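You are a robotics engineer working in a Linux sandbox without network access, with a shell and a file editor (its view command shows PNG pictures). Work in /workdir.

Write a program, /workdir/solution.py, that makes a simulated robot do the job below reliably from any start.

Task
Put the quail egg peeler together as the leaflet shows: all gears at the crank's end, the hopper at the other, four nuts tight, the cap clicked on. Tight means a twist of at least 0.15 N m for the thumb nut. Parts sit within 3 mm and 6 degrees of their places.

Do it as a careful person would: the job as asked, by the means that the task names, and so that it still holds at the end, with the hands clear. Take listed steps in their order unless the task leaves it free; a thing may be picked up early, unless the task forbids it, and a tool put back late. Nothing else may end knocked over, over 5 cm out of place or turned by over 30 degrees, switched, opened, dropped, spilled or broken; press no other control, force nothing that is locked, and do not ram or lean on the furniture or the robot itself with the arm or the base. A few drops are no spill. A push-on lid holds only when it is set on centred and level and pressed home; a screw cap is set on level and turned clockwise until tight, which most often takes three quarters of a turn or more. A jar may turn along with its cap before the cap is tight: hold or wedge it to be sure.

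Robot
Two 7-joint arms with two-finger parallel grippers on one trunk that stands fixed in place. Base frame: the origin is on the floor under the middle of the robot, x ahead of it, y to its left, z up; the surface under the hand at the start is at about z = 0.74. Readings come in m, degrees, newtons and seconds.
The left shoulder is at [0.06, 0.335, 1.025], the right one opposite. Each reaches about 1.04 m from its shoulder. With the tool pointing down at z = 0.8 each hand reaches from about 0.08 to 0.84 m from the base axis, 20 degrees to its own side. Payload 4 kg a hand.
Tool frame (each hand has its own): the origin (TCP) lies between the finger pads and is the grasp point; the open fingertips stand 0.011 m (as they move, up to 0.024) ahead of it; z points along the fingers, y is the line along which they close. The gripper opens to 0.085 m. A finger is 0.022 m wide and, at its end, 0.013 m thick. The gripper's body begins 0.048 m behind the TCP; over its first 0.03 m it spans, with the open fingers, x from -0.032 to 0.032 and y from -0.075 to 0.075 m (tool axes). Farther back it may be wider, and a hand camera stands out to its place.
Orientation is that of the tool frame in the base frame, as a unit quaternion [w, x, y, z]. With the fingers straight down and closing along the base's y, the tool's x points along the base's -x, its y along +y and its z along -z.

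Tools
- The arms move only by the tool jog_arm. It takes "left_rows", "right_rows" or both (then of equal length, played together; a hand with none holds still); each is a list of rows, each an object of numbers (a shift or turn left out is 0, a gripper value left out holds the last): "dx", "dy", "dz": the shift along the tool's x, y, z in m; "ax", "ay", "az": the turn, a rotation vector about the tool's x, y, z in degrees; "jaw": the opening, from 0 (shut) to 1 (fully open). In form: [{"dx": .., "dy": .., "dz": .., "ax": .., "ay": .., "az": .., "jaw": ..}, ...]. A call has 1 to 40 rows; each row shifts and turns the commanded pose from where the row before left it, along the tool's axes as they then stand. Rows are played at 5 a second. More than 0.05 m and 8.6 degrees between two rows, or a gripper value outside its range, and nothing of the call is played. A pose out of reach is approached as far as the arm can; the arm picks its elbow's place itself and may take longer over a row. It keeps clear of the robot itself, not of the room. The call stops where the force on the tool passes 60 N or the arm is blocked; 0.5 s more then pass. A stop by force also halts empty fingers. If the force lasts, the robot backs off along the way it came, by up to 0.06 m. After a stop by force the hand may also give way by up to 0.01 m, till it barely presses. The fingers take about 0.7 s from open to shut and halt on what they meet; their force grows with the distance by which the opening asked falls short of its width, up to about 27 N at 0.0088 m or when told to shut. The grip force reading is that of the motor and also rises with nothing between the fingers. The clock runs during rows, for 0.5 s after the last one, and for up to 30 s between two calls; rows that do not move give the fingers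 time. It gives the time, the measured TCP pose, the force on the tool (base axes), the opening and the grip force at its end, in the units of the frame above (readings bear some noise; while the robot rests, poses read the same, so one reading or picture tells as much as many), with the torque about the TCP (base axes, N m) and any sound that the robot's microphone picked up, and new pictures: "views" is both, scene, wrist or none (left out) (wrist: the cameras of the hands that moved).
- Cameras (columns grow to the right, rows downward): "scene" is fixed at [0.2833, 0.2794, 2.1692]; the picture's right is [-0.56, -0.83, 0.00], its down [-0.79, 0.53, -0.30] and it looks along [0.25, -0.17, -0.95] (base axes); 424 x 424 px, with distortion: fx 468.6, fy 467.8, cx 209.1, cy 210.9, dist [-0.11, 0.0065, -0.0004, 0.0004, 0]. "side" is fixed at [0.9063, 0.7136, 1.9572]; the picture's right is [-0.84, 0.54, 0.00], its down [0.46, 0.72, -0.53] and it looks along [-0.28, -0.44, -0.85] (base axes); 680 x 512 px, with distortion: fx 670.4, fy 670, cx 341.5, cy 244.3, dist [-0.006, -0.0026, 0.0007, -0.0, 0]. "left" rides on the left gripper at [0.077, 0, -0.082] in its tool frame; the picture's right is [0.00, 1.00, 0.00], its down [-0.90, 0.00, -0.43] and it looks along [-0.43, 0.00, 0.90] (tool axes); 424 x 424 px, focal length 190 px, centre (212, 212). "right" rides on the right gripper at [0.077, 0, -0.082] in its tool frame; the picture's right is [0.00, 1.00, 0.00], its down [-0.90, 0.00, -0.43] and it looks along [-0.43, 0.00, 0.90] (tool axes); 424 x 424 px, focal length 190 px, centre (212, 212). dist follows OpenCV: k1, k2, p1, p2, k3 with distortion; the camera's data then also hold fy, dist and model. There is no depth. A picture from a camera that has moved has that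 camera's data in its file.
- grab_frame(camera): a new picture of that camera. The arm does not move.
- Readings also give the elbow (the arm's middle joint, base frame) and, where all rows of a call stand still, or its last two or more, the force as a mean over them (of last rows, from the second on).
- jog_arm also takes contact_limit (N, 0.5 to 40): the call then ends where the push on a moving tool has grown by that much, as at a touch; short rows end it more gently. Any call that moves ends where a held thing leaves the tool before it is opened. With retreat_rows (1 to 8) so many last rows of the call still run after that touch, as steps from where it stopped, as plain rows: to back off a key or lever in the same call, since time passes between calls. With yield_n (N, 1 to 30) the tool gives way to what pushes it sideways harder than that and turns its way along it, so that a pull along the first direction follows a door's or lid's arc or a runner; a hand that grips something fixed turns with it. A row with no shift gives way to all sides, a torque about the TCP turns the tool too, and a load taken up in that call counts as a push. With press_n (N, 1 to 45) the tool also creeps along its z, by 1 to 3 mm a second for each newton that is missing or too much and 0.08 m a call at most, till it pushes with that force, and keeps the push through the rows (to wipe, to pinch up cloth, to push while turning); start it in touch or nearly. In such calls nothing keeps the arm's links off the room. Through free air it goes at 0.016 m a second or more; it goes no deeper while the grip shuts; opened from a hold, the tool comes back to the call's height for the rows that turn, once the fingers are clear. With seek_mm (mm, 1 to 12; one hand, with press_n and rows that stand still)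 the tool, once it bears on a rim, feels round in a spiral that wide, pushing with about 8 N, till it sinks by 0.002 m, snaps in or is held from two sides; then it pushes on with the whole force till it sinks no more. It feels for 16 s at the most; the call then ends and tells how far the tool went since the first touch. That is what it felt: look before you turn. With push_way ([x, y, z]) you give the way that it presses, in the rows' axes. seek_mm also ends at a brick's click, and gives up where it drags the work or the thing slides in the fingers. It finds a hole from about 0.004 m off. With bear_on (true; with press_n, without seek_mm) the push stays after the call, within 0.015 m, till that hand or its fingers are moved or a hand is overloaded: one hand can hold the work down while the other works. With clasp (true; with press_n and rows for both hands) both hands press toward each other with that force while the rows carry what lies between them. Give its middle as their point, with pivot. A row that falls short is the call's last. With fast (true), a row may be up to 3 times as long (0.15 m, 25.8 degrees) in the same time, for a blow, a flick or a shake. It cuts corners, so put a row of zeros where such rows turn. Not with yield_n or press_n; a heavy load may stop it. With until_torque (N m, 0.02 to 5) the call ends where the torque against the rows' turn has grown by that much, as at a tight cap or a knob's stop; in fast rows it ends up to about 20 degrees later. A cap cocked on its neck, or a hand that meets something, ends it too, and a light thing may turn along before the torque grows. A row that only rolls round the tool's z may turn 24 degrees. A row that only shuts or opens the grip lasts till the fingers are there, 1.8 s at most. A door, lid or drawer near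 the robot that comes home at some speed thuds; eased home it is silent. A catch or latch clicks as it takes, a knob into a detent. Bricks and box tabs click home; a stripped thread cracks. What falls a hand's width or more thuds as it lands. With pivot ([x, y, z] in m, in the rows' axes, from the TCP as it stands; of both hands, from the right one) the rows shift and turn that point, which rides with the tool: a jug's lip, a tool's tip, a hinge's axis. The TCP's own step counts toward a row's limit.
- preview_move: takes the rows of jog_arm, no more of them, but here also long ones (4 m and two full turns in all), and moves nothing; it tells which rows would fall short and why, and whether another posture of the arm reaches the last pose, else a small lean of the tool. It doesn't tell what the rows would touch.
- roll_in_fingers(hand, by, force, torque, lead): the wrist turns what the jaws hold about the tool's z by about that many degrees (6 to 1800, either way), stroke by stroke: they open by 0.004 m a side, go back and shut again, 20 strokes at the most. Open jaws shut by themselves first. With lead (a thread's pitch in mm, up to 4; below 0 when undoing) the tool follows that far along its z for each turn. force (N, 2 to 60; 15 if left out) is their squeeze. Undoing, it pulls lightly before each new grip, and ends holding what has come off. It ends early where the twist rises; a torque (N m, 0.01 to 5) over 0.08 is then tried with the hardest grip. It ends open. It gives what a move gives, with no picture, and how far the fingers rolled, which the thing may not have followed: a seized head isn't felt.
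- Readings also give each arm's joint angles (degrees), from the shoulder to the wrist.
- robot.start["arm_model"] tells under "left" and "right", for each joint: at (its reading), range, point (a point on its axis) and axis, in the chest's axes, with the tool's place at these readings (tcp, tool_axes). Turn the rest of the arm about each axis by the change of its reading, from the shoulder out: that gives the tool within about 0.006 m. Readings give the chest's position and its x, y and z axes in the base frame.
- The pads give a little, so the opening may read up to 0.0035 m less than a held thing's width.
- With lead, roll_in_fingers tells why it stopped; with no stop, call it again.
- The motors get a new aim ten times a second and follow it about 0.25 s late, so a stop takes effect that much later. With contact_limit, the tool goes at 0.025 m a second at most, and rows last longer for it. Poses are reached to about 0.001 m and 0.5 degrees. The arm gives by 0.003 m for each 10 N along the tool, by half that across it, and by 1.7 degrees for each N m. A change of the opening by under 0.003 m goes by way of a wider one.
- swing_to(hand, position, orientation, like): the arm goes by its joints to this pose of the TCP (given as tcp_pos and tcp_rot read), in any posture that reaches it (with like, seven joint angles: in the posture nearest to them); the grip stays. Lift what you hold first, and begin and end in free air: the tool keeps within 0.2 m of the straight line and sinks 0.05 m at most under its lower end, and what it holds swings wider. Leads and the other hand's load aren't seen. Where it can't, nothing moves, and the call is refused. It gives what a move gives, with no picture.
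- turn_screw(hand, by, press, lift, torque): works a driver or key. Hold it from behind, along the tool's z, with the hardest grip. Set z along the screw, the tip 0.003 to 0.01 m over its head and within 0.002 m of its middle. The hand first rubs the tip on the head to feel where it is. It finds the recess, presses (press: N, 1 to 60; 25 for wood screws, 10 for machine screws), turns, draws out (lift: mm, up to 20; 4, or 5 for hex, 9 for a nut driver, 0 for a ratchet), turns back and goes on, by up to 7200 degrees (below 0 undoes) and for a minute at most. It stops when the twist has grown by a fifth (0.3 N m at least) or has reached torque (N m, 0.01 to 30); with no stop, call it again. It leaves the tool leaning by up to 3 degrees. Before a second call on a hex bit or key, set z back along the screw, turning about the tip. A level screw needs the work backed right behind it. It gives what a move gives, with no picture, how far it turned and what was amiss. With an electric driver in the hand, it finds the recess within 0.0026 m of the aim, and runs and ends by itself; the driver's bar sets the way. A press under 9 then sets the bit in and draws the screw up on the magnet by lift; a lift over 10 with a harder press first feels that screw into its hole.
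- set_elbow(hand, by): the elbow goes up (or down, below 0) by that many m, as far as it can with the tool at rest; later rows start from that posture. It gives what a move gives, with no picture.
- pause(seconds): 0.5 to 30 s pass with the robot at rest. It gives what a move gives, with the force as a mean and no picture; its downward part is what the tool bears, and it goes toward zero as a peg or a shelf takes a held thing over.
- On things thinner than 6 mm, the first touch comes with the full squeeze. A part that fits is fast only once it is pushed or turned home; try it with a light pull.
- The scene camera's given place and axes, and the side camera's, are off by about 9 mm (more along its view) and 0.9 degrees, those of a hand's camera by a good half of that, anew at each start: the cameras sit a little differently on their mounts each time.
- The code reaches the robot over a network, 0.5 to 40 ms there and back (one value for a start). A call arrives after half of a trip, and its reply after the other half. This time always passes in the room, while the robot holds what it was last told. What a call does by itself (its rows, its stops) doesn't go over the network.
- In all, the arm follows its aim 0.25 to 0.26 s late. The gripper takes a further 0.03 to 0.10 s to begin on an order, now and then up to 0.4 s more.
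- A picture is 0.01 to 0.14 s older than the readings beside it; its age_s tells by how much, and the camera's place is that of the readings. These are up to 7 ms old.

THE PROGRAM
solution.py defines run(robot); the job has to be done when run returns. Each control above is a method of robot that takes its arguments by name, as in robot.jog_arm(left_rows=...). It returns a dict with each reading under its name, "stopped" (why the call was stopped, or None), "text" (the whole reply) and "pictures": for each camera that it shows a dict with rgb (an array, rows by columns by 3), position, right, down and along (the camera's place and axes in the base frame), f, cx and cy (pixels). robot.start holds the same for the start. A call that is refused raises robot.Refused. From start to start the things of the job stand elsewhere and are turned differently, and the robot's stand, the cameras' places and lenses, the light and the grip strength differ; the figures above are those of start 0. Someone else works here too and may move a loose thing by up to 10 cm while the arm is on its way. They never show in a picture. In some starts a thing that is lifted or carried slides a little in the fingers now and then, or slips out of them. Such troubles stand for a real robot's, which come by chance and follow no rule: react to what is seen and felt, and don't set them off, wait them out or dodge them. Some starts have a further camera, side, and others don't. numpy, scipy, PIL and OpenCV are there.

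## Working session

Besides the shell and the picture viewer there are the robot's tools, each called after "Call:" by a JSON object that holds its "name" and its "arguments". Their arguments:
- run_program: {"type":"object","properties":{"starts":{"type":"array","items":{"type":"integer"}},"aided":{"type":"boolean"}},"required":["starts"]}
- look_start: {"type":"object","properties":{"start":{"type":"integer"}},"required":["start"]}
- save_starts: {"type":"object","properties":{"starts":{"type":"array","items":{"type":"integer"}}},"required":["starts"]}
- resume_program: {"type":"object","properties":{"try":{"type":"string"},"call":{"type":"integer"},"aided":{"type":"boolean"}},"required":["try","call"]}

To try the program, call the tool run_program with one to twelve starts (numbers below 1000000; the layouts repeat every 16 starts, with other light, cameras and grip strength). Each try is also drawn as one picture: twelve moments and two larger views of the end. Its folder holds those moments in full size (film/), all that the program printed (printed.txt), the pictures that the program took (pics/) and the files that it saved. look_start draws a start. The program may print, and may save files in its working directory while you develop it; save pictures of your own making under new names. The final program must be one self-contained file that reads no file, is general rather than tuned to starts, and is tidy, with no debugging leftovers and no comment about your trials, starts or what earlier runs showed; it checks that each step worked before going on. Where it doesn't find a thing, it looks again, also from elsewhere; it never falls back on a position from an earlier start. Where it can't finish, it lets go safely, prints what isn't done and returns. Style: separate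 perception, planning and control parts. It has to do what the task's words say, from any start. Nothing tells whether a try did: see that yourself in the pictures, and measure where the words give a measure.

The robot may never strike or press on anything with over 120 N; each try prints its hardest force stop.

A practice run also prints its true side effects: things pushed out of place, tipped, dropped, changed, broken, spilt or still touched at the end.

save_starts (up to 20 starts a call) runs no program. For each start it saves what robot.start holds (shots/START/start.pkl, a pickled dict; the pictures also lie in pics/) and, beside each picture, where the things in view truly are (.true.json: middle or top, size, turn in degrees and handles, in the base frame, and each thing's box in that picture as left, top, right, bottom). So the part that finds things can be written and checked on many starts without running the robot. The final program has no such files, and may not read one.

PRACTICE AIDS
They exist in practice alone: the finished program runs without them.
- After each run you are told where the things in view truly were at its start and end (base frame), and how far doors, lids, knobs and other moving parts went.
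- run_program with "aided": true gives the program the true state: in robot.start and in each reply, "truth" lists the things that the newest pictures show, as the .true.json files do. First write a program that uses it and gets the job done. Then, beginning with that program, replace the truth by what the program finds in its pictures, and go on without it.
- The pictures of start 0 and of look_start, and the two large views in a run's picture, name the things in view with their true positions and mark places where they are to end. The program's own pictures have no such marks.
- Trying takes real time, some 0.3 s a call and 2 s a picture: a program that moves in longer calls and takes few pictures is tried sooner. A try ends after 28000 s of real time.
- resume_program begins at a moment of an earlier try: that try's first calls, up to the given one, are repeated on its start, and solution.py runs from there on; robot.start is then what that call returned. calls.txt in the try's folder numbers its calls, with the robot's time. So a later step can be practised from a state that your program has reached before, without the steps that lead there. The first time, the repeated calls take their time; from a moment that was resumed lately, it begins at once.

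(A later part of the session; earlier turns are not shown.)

View /workdir/v/a.png

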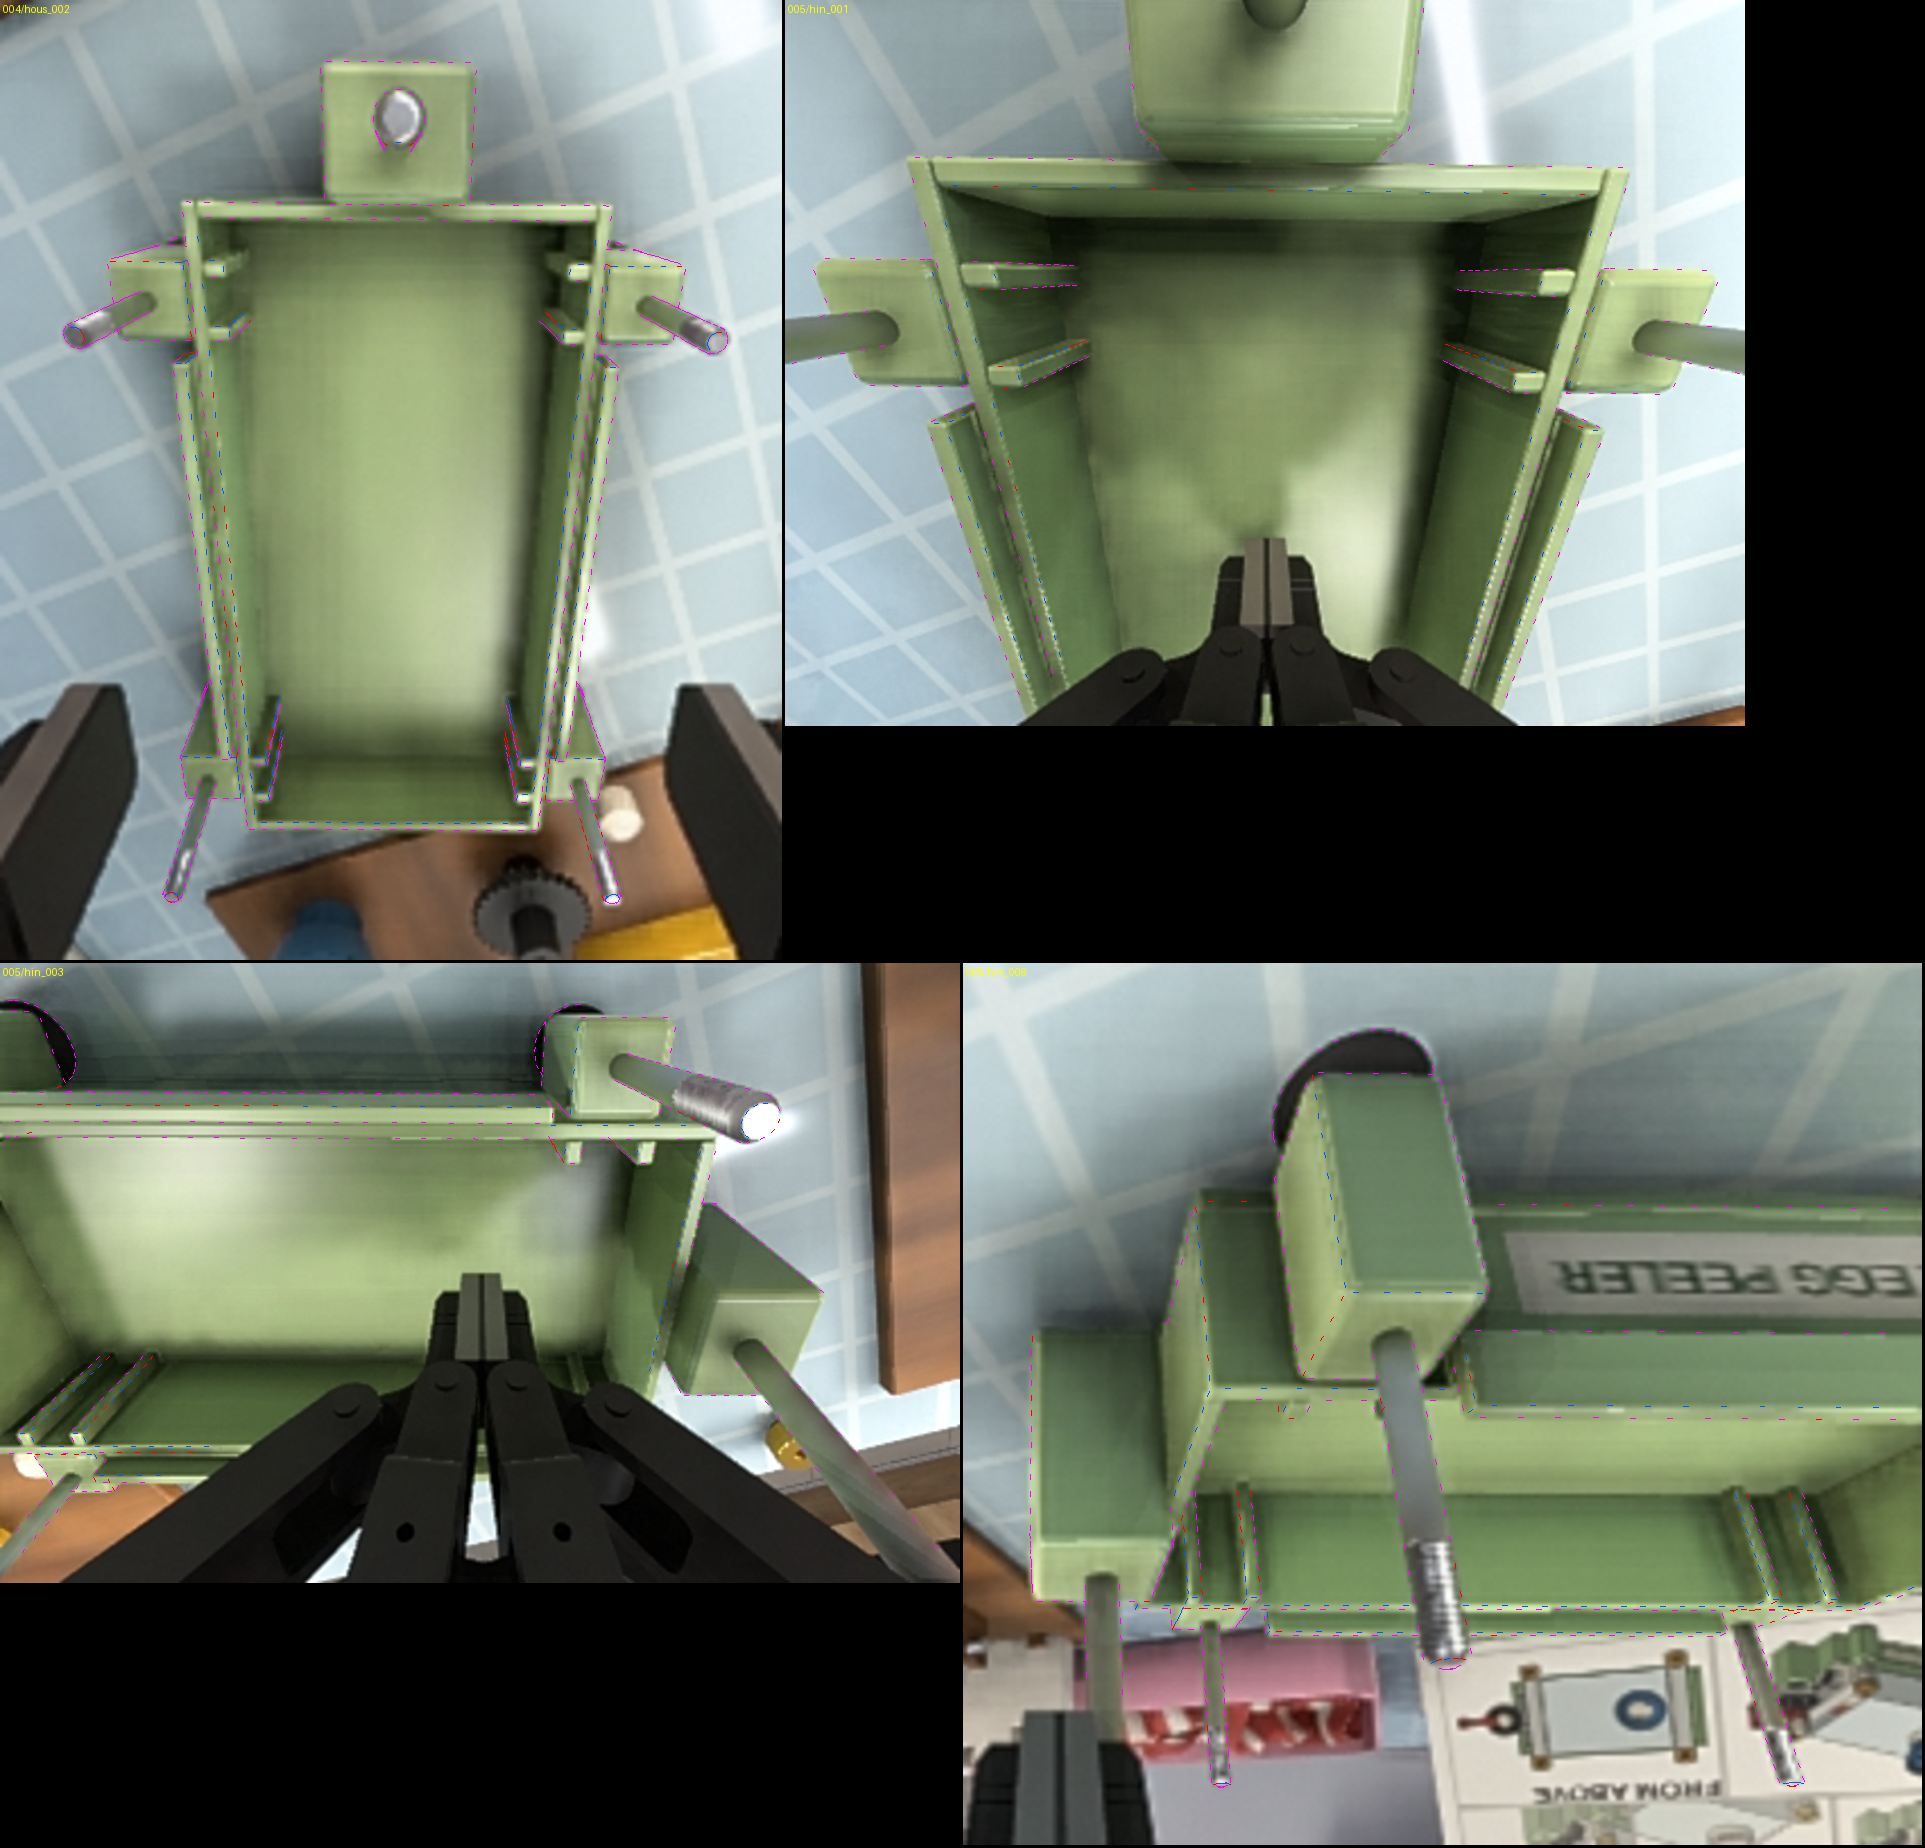

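```bash
cd /workdir && ls -la . src dev runs && cat src/a_geometry.py
```

```text
.:
total 44
drwxr-xr-x  9 agent agent 4096 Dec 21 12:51 .
drwxr-xr-x 22 root  root  4096 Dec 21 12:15 ..
drwxr-xr-x  2 agent agent 4096 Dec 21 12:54 dev
drwxr-xr-x  2 agent agent 4096 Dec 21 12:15 pics
drwxr-xr-x  6 agent agent 4096 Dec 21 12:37 runs
drwxr-xr-x 18 agent agent 4096 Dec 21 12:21 shots
-rw-r--r--  1 agent agent 5747 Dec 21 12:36 solution.py
drwxr-xr-x  2 agent agent 4096 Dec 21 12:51 src
drwxr-xr-x  3 agent agent 4096 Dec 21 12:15 start0
drwxr-xr-x  2 agent agent 4096 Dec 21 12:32 v

dev:
total 68
drwxr-xr-x 2 agent agent 4096 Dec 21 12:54 .
drwxr-xr-x 9 agent agent 4096 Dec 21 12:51 ..
-rw-r--r-- 1 agent agent 3572 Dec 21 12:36 base.py
-rw-r--r-- 1 agent agent 3625 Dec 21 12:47 cal0.py
-rw-r--r-- 1 agent agent  293 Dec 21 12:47 cal_start0.pkl
-rw-r--r-- 1 agent agent 2009 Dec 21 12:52 dims.py
-rw-r--r-- 1 agent agent  777 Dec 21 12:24 e1.py
-rw-r--r-- 1 agent agent 1103 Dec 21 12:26 e2.py
-rw-r--r-- 1 agent agent 2175 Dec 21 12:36 e3.py
-rw-r--r-- 1 agent agent 4811 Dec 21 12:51 lib.py
-rw-r--r-- 1 agent agent 1921 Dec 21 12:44 meas.py
-rw-r--r-- 1 agent agent 1198 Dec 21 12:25 mont.py
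-rw-r--r-- 1 agent agent  541 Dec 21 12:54 mounts0.pkl
-rw-r--r-- 1 agent agent  365 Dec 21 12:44 t1.py
-rw-r--r-- 1 agent agent  610 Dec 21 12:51 t2.py
-rw-r--r-- 1 agent agent 1750 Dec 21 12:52 t3.py

runs:
total 24
drwxr-xr-x 6 agent agent 4096 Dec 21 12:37 .
drwxr-xr-x 9 agent agent 4096 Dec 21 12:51 ..
drwxr-xr-x 3 agent agent 4096 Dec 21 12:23 002_start13
drwxr-xr-x 4 agent agent 4096 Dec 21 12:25 003_start0
drwxr-xr-x 4 agent agent 4096 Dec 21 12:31 004_start0
drwxr-xr-x 4 agent agent 4096 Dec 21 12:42 005_start0

src:
total 40
drwxr-xr-x 2 agent agent  4096 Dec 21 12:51 .
drwxr-xr-x 9 agent agent  4096 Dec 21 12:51 ..
-rw-r--r-- 1 agent agent 11905 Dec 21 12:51 a_geometry.py
-rw-r--r-- 1 agent agent  5227 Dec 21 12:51 b_shapes.py
-rw-r--r-- 1 agent agent  8622 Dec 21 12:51 c_vision.py
"""Puts the quail egg peeler together in the order of its leaflet.

The file has five parts: geometry (poses and the shapes of the parts),
perception (fitting those shapes to the hand cameras' pictures), planning
(grips, reach and free room), control (moving the arms) and the job itself.
Lengths are in metres and angles in degrees; only the shapes are drawn in mm.
"""
import itertools
import math

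import cv2
import numpy as np
from scipy.spatial.transform import Rotation

# =============================================================================
# Geometry
# =============================================================================

MM = 0.001
X, Y, Z = np.eye(3)


def unit(v):
    v = np.asarray(v, float)
    return v / np.maximum(np.linalg.norm(v, axis=-1, keepdims=True), 1e-12)


def turn(axis, degrees):
    """The rotation matrix about an axis."""
    return cv2.Rodrigues(unit(axis) * math.radians(degrees))[0]


def rotvec(rot):
    """The rotation vector of a matrix, in degrees."""
    return Rotation.from_matrix(rot).as_rotvec(degrees=True)


def angle(a, b):
    return math.degrees(math.acos(np.clip(unit(a) @ unit(b), -1, 1)))


def align(a, b):
    """The least rotation that takes the direction a to b."""
    axis = np.cross(a, b)
    if np.linalg.norm(axis) < 1e-9:
        axis = np.cross(a, X if abs(unit(a)[0]) < 0.9 else Y)
    return turn(axis, angle(a, b))


def heading(v):
    return math.degrees(math.atan2(v[1], v[0]))


def wrap(degrees):
    return (degrees + 180) % 360 - 180


class Pose:
    """A rigid transform."""

    def __init__(self, pos=(0, 0, 0), rot=None):
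        self.pos = np.array(pos, float)
        self.rot = np.eye(3) if rot is None else np.array(rot, float)

    def __matmul__(self, other):
        return Pose(self.pos + self.rot @ other.pos, self.rot @ other.rot)

    def __call__(self, points):
        return np.asarray(points) @ self.rot.T + self.pos

    def inv(self):
        return Pose(-self.rot.T @ self.pos, self.rot.T)

    def shifted(self, by):
        return Pose(self.pos + by, self.rot)

    def turned(self, rot, about=None):
        about = self.pos if about is None else about
        return Pose(about + rot @ (self.pos - about), rot @ self.rot)

    def toward(self, other, share):
        step = cv2.Rodrigues(np.radians(rotvec(self.rot.T @ other.rot)) * share)[0]
        return Pose(self.pos + (other.pos - self.pos) * share, self.rot @ step)

    def gap(self, other):
        """Distance and angle to another pose."""
        return (float(np.linalg.norm(other.pos - self.pos)),
                float(np.linalg.norm(rotvec(self.rot.T @ other.rot))))


def at(x=0.0, y=0.0, z=0.0, yaw=0.0):
    """A level pose, given in mm."""
    return Pose(np.array([x, y, z]) * MM, turn(Z, yaw))


class Shape:
    """A union of convex solids, with sample points on its edges and its skin."""

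    def __init__(self):
        self.hulls, self.corners, self.hull_colour = [], [], []
        self.edges, self.limbs, self.skin = [], [], []

    def _solid(self, normals, points, corners, colour):
        normals = unit(normals)
        self.hulls.append(np.c_[normals, -(normals * points).sum(1) * MM])
        self.corners.append(np.array(corners) * MM)
        self.hull_colour.append(colour)

    def _edge(self, point, tangent, n1, n2, bevel, colour):
        self.edges.append([*(point * MM), *tangent, *n1, *n2, bevel * MM, len(self.hulls) - 1, colour])

    def _line(self, a, b, n1, n2, bevel, colour):
        length = np.linalg.norm(b - a)
        count = round(length / (4 if length < 60 else 6))
        for t in (np.arange(count) + 0.5) / max(count, 1):
            self._edge(a + (b - a) * t, (b - a) / length, n1, n2, bevel, colour)

    def _face(self, corners, normal, colour):
        a, u, v = corners[0], corners[1] - corners[0], corners[-1] - corners[0]
        sides = np.linalg.norm(u), np.linalg.norm(v)
        if min(sides) >= 5:
            nu, nv = (max(1, round(s / max(7, math.sqrt(sides[0] * sides[1]) / 7))) for s in sides)
            for i, j in itertools.product(range(nu), range(nv)):
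                self.skin.append([*((a + u * (i + 0.5) / nu + v * (j + 0.5) / nv) * MM), *normal, colour])

    def prism(self, outline, low, high, colour, axes=(X, Y, Z), bevel=0.4, marked=True):
        """A convex, anticlockwise outline in the first two axes, drawn out along the third."""
        u, v, w = axes
        ring = np.array([a * u + b * v for a, b in outline])
        after = np.roll(ring, -1, 0)
        sides = unit(np.cross(after - ring, np.cross(u, v)))
        self._solid(np.r_[sides, [w, -w]], np.r_[ring, [w * high, w * low]],
                    np.r_[ring + w * low, ring + w * high], colour)
        if not marked:
            return
        for a, b, side, before in zip(ring, after, sides, np.roll(sides, 1, 0)):
            self._line(a + w * high, b + w * high, side, w, bevel, colour)
            self._line(a + w * low, b + w * low, side, -w, bevel, colour)
            self._line(a + w * low, a + w * high, side, before, bevel, colour)
            self._face([a + w * low, b + w * low, a + w * high], side, colour)
        inner = np.array([[f([p[k] for p in outline]) for k in (0, 1)] for f in (min, max)])
        (a0, b0), (a1, b1) = inner
        for level, normal in ((high, w), (low, -w)):
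            self._face([a * u + b * v + w * level for a, b in ((a0, b0), (a1, b0), (a0, b1))], normal, colour)

    def box(self, xs, ys, zs, colour, **style):
        (x0, x1), (y0, y1) = sorted(xs), sorted(ys)
        self.prism([(x0, y0), (x1, y0), (x1, y1), (x0, y1)], min(zs), max(zs), colour, **style)

    def _circle(self, centre, axis, radius, n1, n2, bevel, colour):
        """A round edge; its two normals are given as (outward, along the axis)."""
        for out in self._spokes(axis, int(np.clip(radius * 2.4, 12, 40))):
            self._edge(centre + out * radius, np.cross(axis, out), out * n1[0] + axis * n1[1],
                       out * n2[0] + axis * n2[1], bevel, colour)

    @staticmethod
    def _spokes(axis, count):
        u = unit(np.cross(axis, Y))
        t = np.arange(count)[:, None] * 2 * math.pi / count
        return np.cos(t) * u + np.sin(t) * np.cross(axis, u)

    def round(self, radii, span, colour, centre=(0, 0, 0), axis=Z, bore=0.0, rims=(True, True), bevel=0.4):
        """A cylinder or a cone, with one or two radii, over a span of its axis."""
        (r0, r1), (h0, h1), centre = np.broadcast_to(radii, 2), span, np.array(centre, float)
        slope = (r1 - r0) / (h1 - h0)
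        side, spokes = unit([1, -slope]), self._spokes(axis, 12)
        low, high = centre + axis * h0, centre + axis * h1
        self._solid(np.r_[spokes * side[0] + axis * side[1], [axis, -axis]],
                    np.r_[low + spokes * r0 * 0.96, [high, low]],
                    np.r_[low + spokes * r0, high + spokes * r1], colour)
        for end, radius, way, shown in ((low, r0, -1, rims[0]), (high, r1, 1, rims[1])):
            if shown:
                self._circle(end, axis, radius, side, (0, way), bevel, colour)
                if bore:
                    self._circle(end, axis, bore, (0, way), (0, way), 0, colour)
                if radius - bore > 3.5:
                    self.skin += [[*((end + s * (radius + bore) / 2) * MM), *(axis * way), colour] for s in spokes]
        count = max(2, round((h1 - h0) / 4))
        for k in range(count):
            t = (k + 0.5) / count
            mid, radius = low + (high - low) * t, r0 + (r1 - r0) * t
            self.limbs.append([*(mid * MM), *axis, radius * MM, slope, len(self.hulls) - 1, colour])
            if radius > 5 and k % 2 == count // 2 % 2:
                self.skin += [[*((mid + s * radius) * MM), *(s * side[0] + axis * side[1]), colour] for s in spokes]

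    def hole(self, centre, axis, radius, colour):
        self._circle(np.array(centre, float), axis, radius, (0, 1), (0, 1), 0, colour)

    def finish(self):
        """Freezes the shape and drops the samples that lie where two solids join."""
        self.planes = np.concatenate(self.hulls).astype(np.float32)
        self.firsts = np.cumsum([0] + [len(h) for h in self.hulls[:-1]])
        self.points = np.concatenate(self.corners)
        self.middle = (self.points.min(0) + self.points.max(0)) / 2
        self.radius = float(np.linalg.norm(self.points - self.middle, axis=1).max())
        self.edges = np.array(self.edges).reshape(-1, 15)
        self.limbs = np.array(self.limbs).reshape(-1, 10)
        self.skin = np.array(self.skin).reshape(-1, 7)
        if len(self.edges):
            p, n1, n2 = self.edges[:, :3], self.edges[:, 6:9], self.edges[:, 9:12]
            joined = np.zeros(len(p), bool)
            for probe in (n1 - n2, n2 - n1, n1 + n2):
                inside = self.depths(p + unit(probe) * 0.4 * MM) < 0
                inside[np.arange(len(p)), self.edges[:, 13].astype(int)] = False
                joined |= (inside & (np.array(self.hull_colour) == self.edges[:, 14:15])).any(1)
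            self.edges = self.edges[~joined]
            self.skin = self.skin[self.depths(self.skin[:, :3] + self.skin[:, 3:6] * MM).min(1) > 0]
        return self

    def depths(self, points):
        """How far each point lies outside each solid (below 0: inside)."""
        heights = points.astype(np.float32) @ self.planes[:, :3].T + self.planes[:, 3]
        return np.maximum.reduceat(heights, self.firsts, axis=1)

    def blocks(self, points, eye):
        """Which of the sight lines from the points to the eye pass through the shape."""
        rays = eye - points
        share = np.clip(((self.middle - points) * rays).sum(1) / (rays * rays).sum(1), 0, 1)
        near = np.linalg.norm(points + rays * share[:, None] - self.middle, axis=1) < self.radius
        hidden = np.zeros(len(points), bool)
        if near.any():
            height = points[near].astype(np.float32) @ self.planes[:, :3].T + self.planes[:, 3]
            rise = rays[near].astype(np.float32) @ self.planes[:, :3].T
            cross = -height / np.where(np.abs(rise) < 1e-9, 1e-9, rise)
            enter = np.maximum.reduceat(np.where(rise < -1e-9, cross, 0), self.firsts, axis=1)
            leave = np.minimum.reduceat(np.where(rise < -1e-9, 1, cross), self.firsts, axis=1)
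            hidden[near] = (np.maximum(enter, 0) < np.minimum(leave, 1)).any(1)
        return hidden

    def outline(self, eye):
        """The edge samples that face an eye: points, tangents, outward ways, whether each is
        a silhouette, and the solids and colours they belong to."""
        e, m = self.edges, self.limbs
        p, t, n1, n2 = e[:, :3], e[:, 3:6], e[:, 6:9], e[:, 9:12]
        sight = unit(eye - p)
        f1, f2 = (n1 * sight).sum(1), (n2 * sight).sum(1)
        rim = np.minimum(f1, f2) < 0.03
        mid, across = unit(n1 + n2), unit(np.cross(t, sight))
        out = np.where(rim[:, None], across * np.sign((across * mid).sum(1))[:, None], mid)
        p = p + (out - mid / (mid * n1).sum(1)[:, None]) * e[:, 12:13]
        keep = (np.maximum(f1, f2) > 0.03) & (np.abs((t * sight).sum(1)) < 0.97)
        found = [(p[keep], t[keep], out[keep], rim[keep], e[keep, 13:15])]
        centre, axis, radius, slope = m[:, :3], m[:, 3:6], m[:, 6:7], m[:, 7:8]
        along = ((eye - centre) * axis).sum(1, keepdims=True)
        flat = eye - centre - along * axis
        cos = (radius + slope * along) / np.maximum(np.linalg.norm(flat, axis=1, keepdims=True), 1e-9)
        keep = np.abs(cos[:, 0]) < 0.85
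        for way in (-1, 1):
            out = unit(flat) * cos + np.cross(axis, unit(flat)) * way * np.sqrt(np.clip(1 - cos ** 2, 0, 1))
            found.append(((centre + out * radius)[keep], unit(axis + slope * out)[keep], out[keep],
                          np.ones(keep.sum(), bool), m[keep, 8:10]))
        return [np.concatenate(column) for column in zip(*found)]
```

```bash
cd /workdir && cat src/b_shapes.py src/c_vision.py
```

```text
GREEN, YELLOW, WHITE, ORANGE, STEEL, BRASS, CLEAR, BLUE, BLACK, RED, WOOD = range(11)
SIGNS = (-1, 1)
STUD_X, STUD_Y, STUD_TOP = 85.5, 68.0, 97.5
POST_X, POST_TOP, POST_FOOT = 125.0, 131.0, 60.0
FLOOR, RIM = 12.0, 48.0


def housing_shape():
    s = Shape()
    s.box((-109, 109), (-56, 56), (8, FLOOR), GREEN)
    for sx in SIGNS:
        s.box((-109, 109), (53 * sx, 56 * sx), (FLOOR, RIM), GREEN)
        s.box((106 * sx, 109 * sx), (-53, 53), (FLOOR, RIM), GREEN)
        s.box((-68, 68), (57.5 * sx, 61 * sx), (42, 56), GREEN)
        for sy in SIGNS:
            for rib in (76, 95):
                s.box(((rib - 1.7) * sx, (rib + 1.7) * sx), (47 * sy, 53 * sy), (FLOOR, RIM), GREEN)
            s.box((75 * sx, 96 * sx), (57 * sy, 78 * sy), (3, RIM), GREEN, bevel=2)
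            s.round(12.5, (0, 3), BLACK, (STUD_X * sx, STUD_Y * sy, 0))
            s.round(2.9, (RIM, STUD_TOP), STEEL, (STUD_X * sx, STUD_Y * sy, 0), rims=(False, True), bevel=0.8)
    s.box((109, 141), (-16, 16), (8, POST_FOOT), GREEN, bevel=2)
    s.round(4, (POST_FOOT, POST_TOP), STEEL, (POST_X, 0, 0), rims=(False, True), bevel=1)
    return s.finish()


def basket_shape():
    s = Shape()
    s.box((-73, 73), (-50.5, 50.5), (0, 3), YELLOW)
    for way in SIGNS:
        s.box((-73, 73), (48 * way, 50.5 * way), (3, 22), YELLOW)
        s.box((70.5 * way, 73 * way), (-48, 48), (3, 22), YELLOW)
    s.box((-25, 25), (-4, 4), (3, 34), YELLOW, bevel=1)
    return s.finish()


def plate_shape():
    s = Shape()
    s.box((-51.5, 51.5), (-6, 6), (0, 45), WHITE)
    s.box((-23.5, 23.5), (-6, 6), (45, 53.5), WHITE)
    for a, b, foot in ((-51.5, -30.5, 45), (-23.5, -3.5, 53.5), (3.5, 23.5, 53.5), (30.5, 51.5, 45)):
        s.prism([(a, foot), (b, foot), (b, 63), (b - 3, 66), (a + 3, 66), (a, 63)], -6, 6, WHITE, axes=(X, Z, Y))
    return s.finish()


def shaft_shape(colour, radius):
    s = Shape()
    s.round(radius, (-75.5, 75.5), colour, axis=X, bevel=1)
    s.round(3, (-96, -75.5), STEEL, axis=X, rims=(True, False))
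    s.round(3, (75.5, 94), STEEL, axis=X, rims=(False, False))
    s.round(13.5, (94, 102), BLACK, axis=X)
    return s.finish()


def bar_shape():
    s = Shape()
    s.prism([(-74, -9), (74, -9), (78, -5), (78, 5), (74, 9), (-74, 9), (-78, 5), (-78, -5)], 0, 8, STEEL)
    for way in SIGNS:
        s.hole((STUD_Y * way, 0, 8), Z, 4, STEEL)
        s.hole((STUD_Y * way, 0, 0), -Z, 4, STEEL)
    return s.finish()


def nut_shape():
    s = Shape()
    s.round(11.6, (0, 14), BRASS, bore=3.5)
    return s.finish()


def hood_shape():
    s = Shape()
    s.box((-73.5, 73.5), (-56, 56), (50, 53), CLEAR)
    for way in SIGNS:
        s.box((-73.5, 73.5), (53 * way, 56 * way), (0, 50), CLEAR)
    s.round(22.5, (53, 68), WHITE, (-41, 0, 0), bore=18)
    return s.finish()


def hopper_shape():
    s = Shape()
    s.round(16.5, (0, 14), BLUE, rims=(True, False))
    s.round((21, 29), (14, 37), BLUE, rims=(True, False))
    s.round(29, (37, 47), BLUE, bore=26, rims=(False, True))
    return s.finish()


def gear_shape():
    s = Shape()
    s.round(10, (0, 20), BLACK, bore=4.7, rims=(True, False))
    s.round(25.5, (20, 25), BLACK, bore=0)
    s.round(10, (25, 48), BLACK, bore=4.7, rims=(False, True))
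    return s.finish()


def crank_shape():
    s = Shape()
    s.round(10.5, (0, 14), RED, bore=4.8)
    s.box((8, 58), (-6, 6), (0, 6), RED)
    s.round(8.5, (6, 38), RED, (52, 0, 0), bevel=3)
    return s.finish()


def cap_shape():
    s = Shape()
    s.round(9, (0, 13), WHITE)
    s.round((9, 5.5), (13, 16), WHITE, rims=(False, True))
    return s.finish()


def finger_tip(width):
    """How far the fingertips stand ahead of the TCP at an opening."""
    return math.sqrt(0.0575 ** 2 - (width / 2 - 0.0057) ** 2) - 0.033


def gripper_shape(width, margin=0.0):
    """The gripper in its tool frame, grown by a margin in mm."""
    s, half, tip, m = Shape(), width / 2 / MM, finger_tip(width) / MM, margin

    def link(a, b, radius, reach):
        ring = [(np.array(end) + (radius + m) * np.array([math.cos(t), math.sin(t)]))
                for end in (a, b) for t in np.arange(8) * math.pi / 4]
        s.prism(cv2.convexHull(np.float32(ring))[:, 0].astype(float), -reach - m, reach + m, BLACK,
                axes=(Y, Z, X), marked=False)

    for way in SIGNS:
        s.box((-11 - m, 11 + m), (half * way, (half + 7 + m) * way), (tip - 38, tip + m), BLACK, marked=False)
        s.box((-8 - m, 8 + m), (half * way, (half + 13 + m) * way), (tip - 45, tip - 1 + m), BLACK, marked=False)
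        inner, outer = ((half + 7.5) * way, tip - 44.5), ((half + 25.5) * way, tip - 51)
        link(inner, outer, 6.5, 13.5)
        link(inner, (13.2 * way, -77.5), 6, 19.5)
        link(outer, ((55 + half / 6) * way, -63.5 - half * 0.56), 6.5, 13.5)
    s.box((-32 - m, 32 + m), (-42 - m, 42 + m), (-140, -63 + m), BLACK, marked=False)
    return s.finish()


SHAPES = {'housing': housing_shape(), 'basket': basket_shape(), 'plate': plate_shape(),
          'roller': shaft_shape(ORANGE, 10), 'worm': shaft_shape(WHITE, 10.5), 'bar': bar_shape(),
          'nut': nut_shape(), 'hood': hood_shape(), 'hopper': hopper_shape(), 'gear': gear_shape(),
          'crank': crank_shape(), 'cap': cap_shape()}


# =============================================================================
# Perception
# =============================================================================

class Body:
    """A thing of a known kind; its pose counts from the room, a hand or another body."""

    def __init__(self, kind, pose, parent=None):
        self.kind, self.shape, self.pose, self.parent = kind, SHAPES[kind], pose, parent

    def place(self, tools=None):
        """The pose in the base frame, given the poses of the hands."""
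        return self.frame(tools) @ self.pose

    def frame(self, tools=None):
        if self.parent is None:
            return Pose()
        return tools[self.parent] if isinstance(self.parent, str) else self.parent.place(tools)


class View:
    """A hand camera's picture, with the state of both hands when it was taken."""

    def __init__(self, picture, hand, tools, widths, mounts):
        self.hand, self.tools, self.mounts = hand, dict(tools), mounts
        self.image = cv2.GaussianBlur(picture['rgb'].astype(np.float32), (0, 0), 0.6)
        u, _, vt = np.linalg.svd(np.c_[picture['right'], picture['down'], picture['along']])
        self.given = Pose(picture['position'], u @ vt)
        self.focal, self.centre = picture['f'], np.array([picture['cx'], picture['cy']]) - 0.5
        self.size = np.array(self.image.shape[1::-1])
        self.grippers = [(gripper_shape(widths[h], 1.0), tools[h]) for h in tools]

    @property
    def camera(self):
        return self.given @ self.mounts[self.hand]

    def project(self, points):
        """Pixels and depths of points of the base frame."""
        camera = self.camera
        local = (points - camera.pos) @ camera.rot
        depth = np.maximum(local[..., 2], 1e-3)
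        return local[..., :2] / depth[..., None] * self.focal + self.centre, depth

    def rays(self, pixels):
        flat = (np.asarray(pixels, float) - self.centre) / self.focal
        return unit(np.concatenate([flat, np.ones(flat.shape[:-1] + (1,))], -1) @ self.camera.rot.T)

    def sees(self, points, bodies, margin=3):
        """Which points lie in the picture with neither a body nor a gripper before them."""
        pixels, depth = self.project(points)
        seen = (depth > 0.02) & (pixels > margin).all(1) & (pixels < self.size - 1 - margin).all(1)
        eye = self.camera.pos
        for shape, pose in self.grippers + [(b.shape, b.place(self.tools)) for b in bodies]:
            back = pose.inv()
            seen[seen] = ~shape.blocks(back(points[seen]), back(eye))
        return seen

    def read(self, layer, pixels):
        """The values of a picture-sized layer at pixels given as rows by columns by 2."""
        return cv2.remap(layer, pixels.astype(np.float32), None, cv2.INTER_LINEAR, borderMode=cv2.BORDER_REPLICATE)


class Trace:
    """The edge samples of one body that one view shows, and the picture's edges near them."""

    def __init__(self, view, body, others):
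        self.view, self.body = view, body
        pose = body.place(view.tools)
        points, tangents, out, rim, owner = body.shape.outline(pose.inv()(view.camera.pos))
        seen = view.sees(pose(points + out * 1.3 * MM), [body] + [b for b in others if b is not body])
        self.points, self.tangents, self.out = points[seen], tangents[seen], out[seen]
        self.rim, self.solid, self.colour = rim[seen], owner[seen, 0].astype(int), owner[seen, 1].astype(int)

    def __len__(self):
        return len(self.points)

    def lay(self):
        """The samples' pixels, and their normals in the picture, pointing off the body."""
        pose = self.body.place(self.view.tools)
        pixels, ahead, aside = (self.view.project(pose(self.points + step * 1e-4))[0]
                                for step in (0, self.tangents, self.out))
        normals = unit((ahead - pixels)[:, ::-1] * [1, -1])
        return pixels, normals * np.where(((aside - pixels) * normals).sum(1) < 0, -1, 1)[:, None]

    def search(self, reach):
        """Finds the three best colour steps across each sample, up to reach pixels away."""
        self.pixels, self.normals = self.lay()
        steps = np.arange(-reach - 1, reach + 1.01, 0.5)
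        line = self.pixels[:, None] + self.normals[:, None] * steps[:, None]
        along = (self.normals[:, ::-1] * [1, -1])[:, None]
        profile = sum(self.view.read(self.view.image, line + along * k) for k in (-1, 0, 1)) / 3
        slope = np.linalg.norm(profile[:, 2:] - profile[:, :-2], axis=2)
        before, here, after = slope[:, :-2], slope[:, 1:-1], slope[:, 2:]
        strength = np.where((here > before) & (here >= after) & (here > 4), here, 0)
        offset = steps[2:-2] + 0.25 * (after - before) / np.maximum(2 * here - before - after, 1e-6)
        best = np.argsort(-strength, axis=1)[:, :3]
        self.offsets = np.take_along_axis(offset, best, 1)
        strength = np.take_along_axis(strength, best, 1)
        self.strengths = np.minimum(strength / 20, 1) * np.sqrt(strength / np.maximum(strength[:, :1], 1e-6))

    def errors(self, scale):
        """Each sample's distance to its likeliest edge, its weight, and its place as the camera has it."""
        camera = self.view.camera
        local = (self.body.place(self.view.tools)(self.points) - camera.pos) @ camera.rot
        pixels = local[:, :2] / local[:, 2:] * self.view.focal + self.view.centre
        misses = self.offsets - ((pixels - self.pixels) * self.normals).sum(1)[:, None]
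        weights = self.strengths / (1 + (misses / scale) ** 2) ** 2
        rows, best = np.arange(len(self)), weights.argmax(1)
        return misses[rows, best], weights[rows, best] * np.where(self.rim, 1, 0.5), local


def fit(views, bodies, slack, others=(), reaches=(5, 3, 2), mount_slack=None):
    """Moves the bodies till their edges lie on those of the pictures.

    slack gives, for each body, how far it may shift (mm) and turn (degrees) about the axes of
    its frame. With mount_slack the cameras' places on their mounts are fitted as well.
    """
    hands = sorted({v.hand for v in views}) if mount_slack else []
    mounts = views[0].mounts
    scales = np.repeat([MM, math.radians(1)], 3)
    prior = np.concatenate([1 / (np.array(s) * scales) ** 2 for s in list(slack) + [mount_slack] * len(hands)])
    gone = np.zeros(len(prior))
    scene = list(bodies) + [b for b in others if b not in bodies]
    for reach in reaches:
        traces = [(k, Trace(v, b, scene)) for k, b in enumerate(bodies) for v in views]
        traces = [(k, t) for k, t in traces if len(t)]
        for _, trace in traces:
            trace.search(reach)
        for scale in np.array([1, 0.7, 0.5, 0.4, 0.35]) * reach:
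            normal, pull = np.diag(prior), -prior * gone
            for k, trace in traces:
                view, body = trace.view, trace.body
                miss, weight, local = trace.errors(scale)
                rate = np.c_[trace.normals, -(trace.normals * local[:, :2]).sum(1) / local[:, 2]]
                rate *= view.focal / local[:, 2:]
                shift = rate @ view.camera.rot.T @ body.frame(view.tools).rot
                lever = (trace.points - body.shape.middle) @ body.pose.rot.T
                rows, columns = np.c_[shift, np.cross(lever, shift)], np.arange(6) + 6 * k
                if hands:
                    rows = np.c_[rows, -rate, -np.cross(local, rate)]
                    columns = np.r_[columns, np.arange(6) + 6 * (len(bodies) + hands.index(view.hand))]
                normal[np.ix_(columns, columns)] += rows.T @ (rows * weight[:, None])
                pull[columns] += rows.T @ (weight * miss)
            step = np.linalg.solve(normal, pull)
            gone += step
            step = step.reshape(-1, 6)
            for body, move in zip(bodies, step):
                spin = cv2.Rodrigues(move[3:])[0]
                body.pose = body.pose.turned(spin, body.pose(body.shape.middle)).shifted(move[:3])
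            for hand, move in zip(hands, step[len(bodies):]):
                mounts[hand] = mounts[hand] @ Pose(move[:3], cv2.Rodrigues(move[3:])[0])


def support(views, body, others=()):
    """The share of the body's visible outline that lies on edges, and the number of samples."""
    hits = count = 0
    for view in views:
        trace = Trace(view, body, others)
        if len(trace):
            trace.search(2)
            weight = np.where(trace.rim, 1, 0.4)
            hits += (weight * (trace.strengths * 2).clip(0, 1).__mul__(np.exp(-(trace.offsets / 1.0) ** 2 / 2)).max(1)).sum()
            count += weight.sum()
    return hits / max(count, 1), count
```

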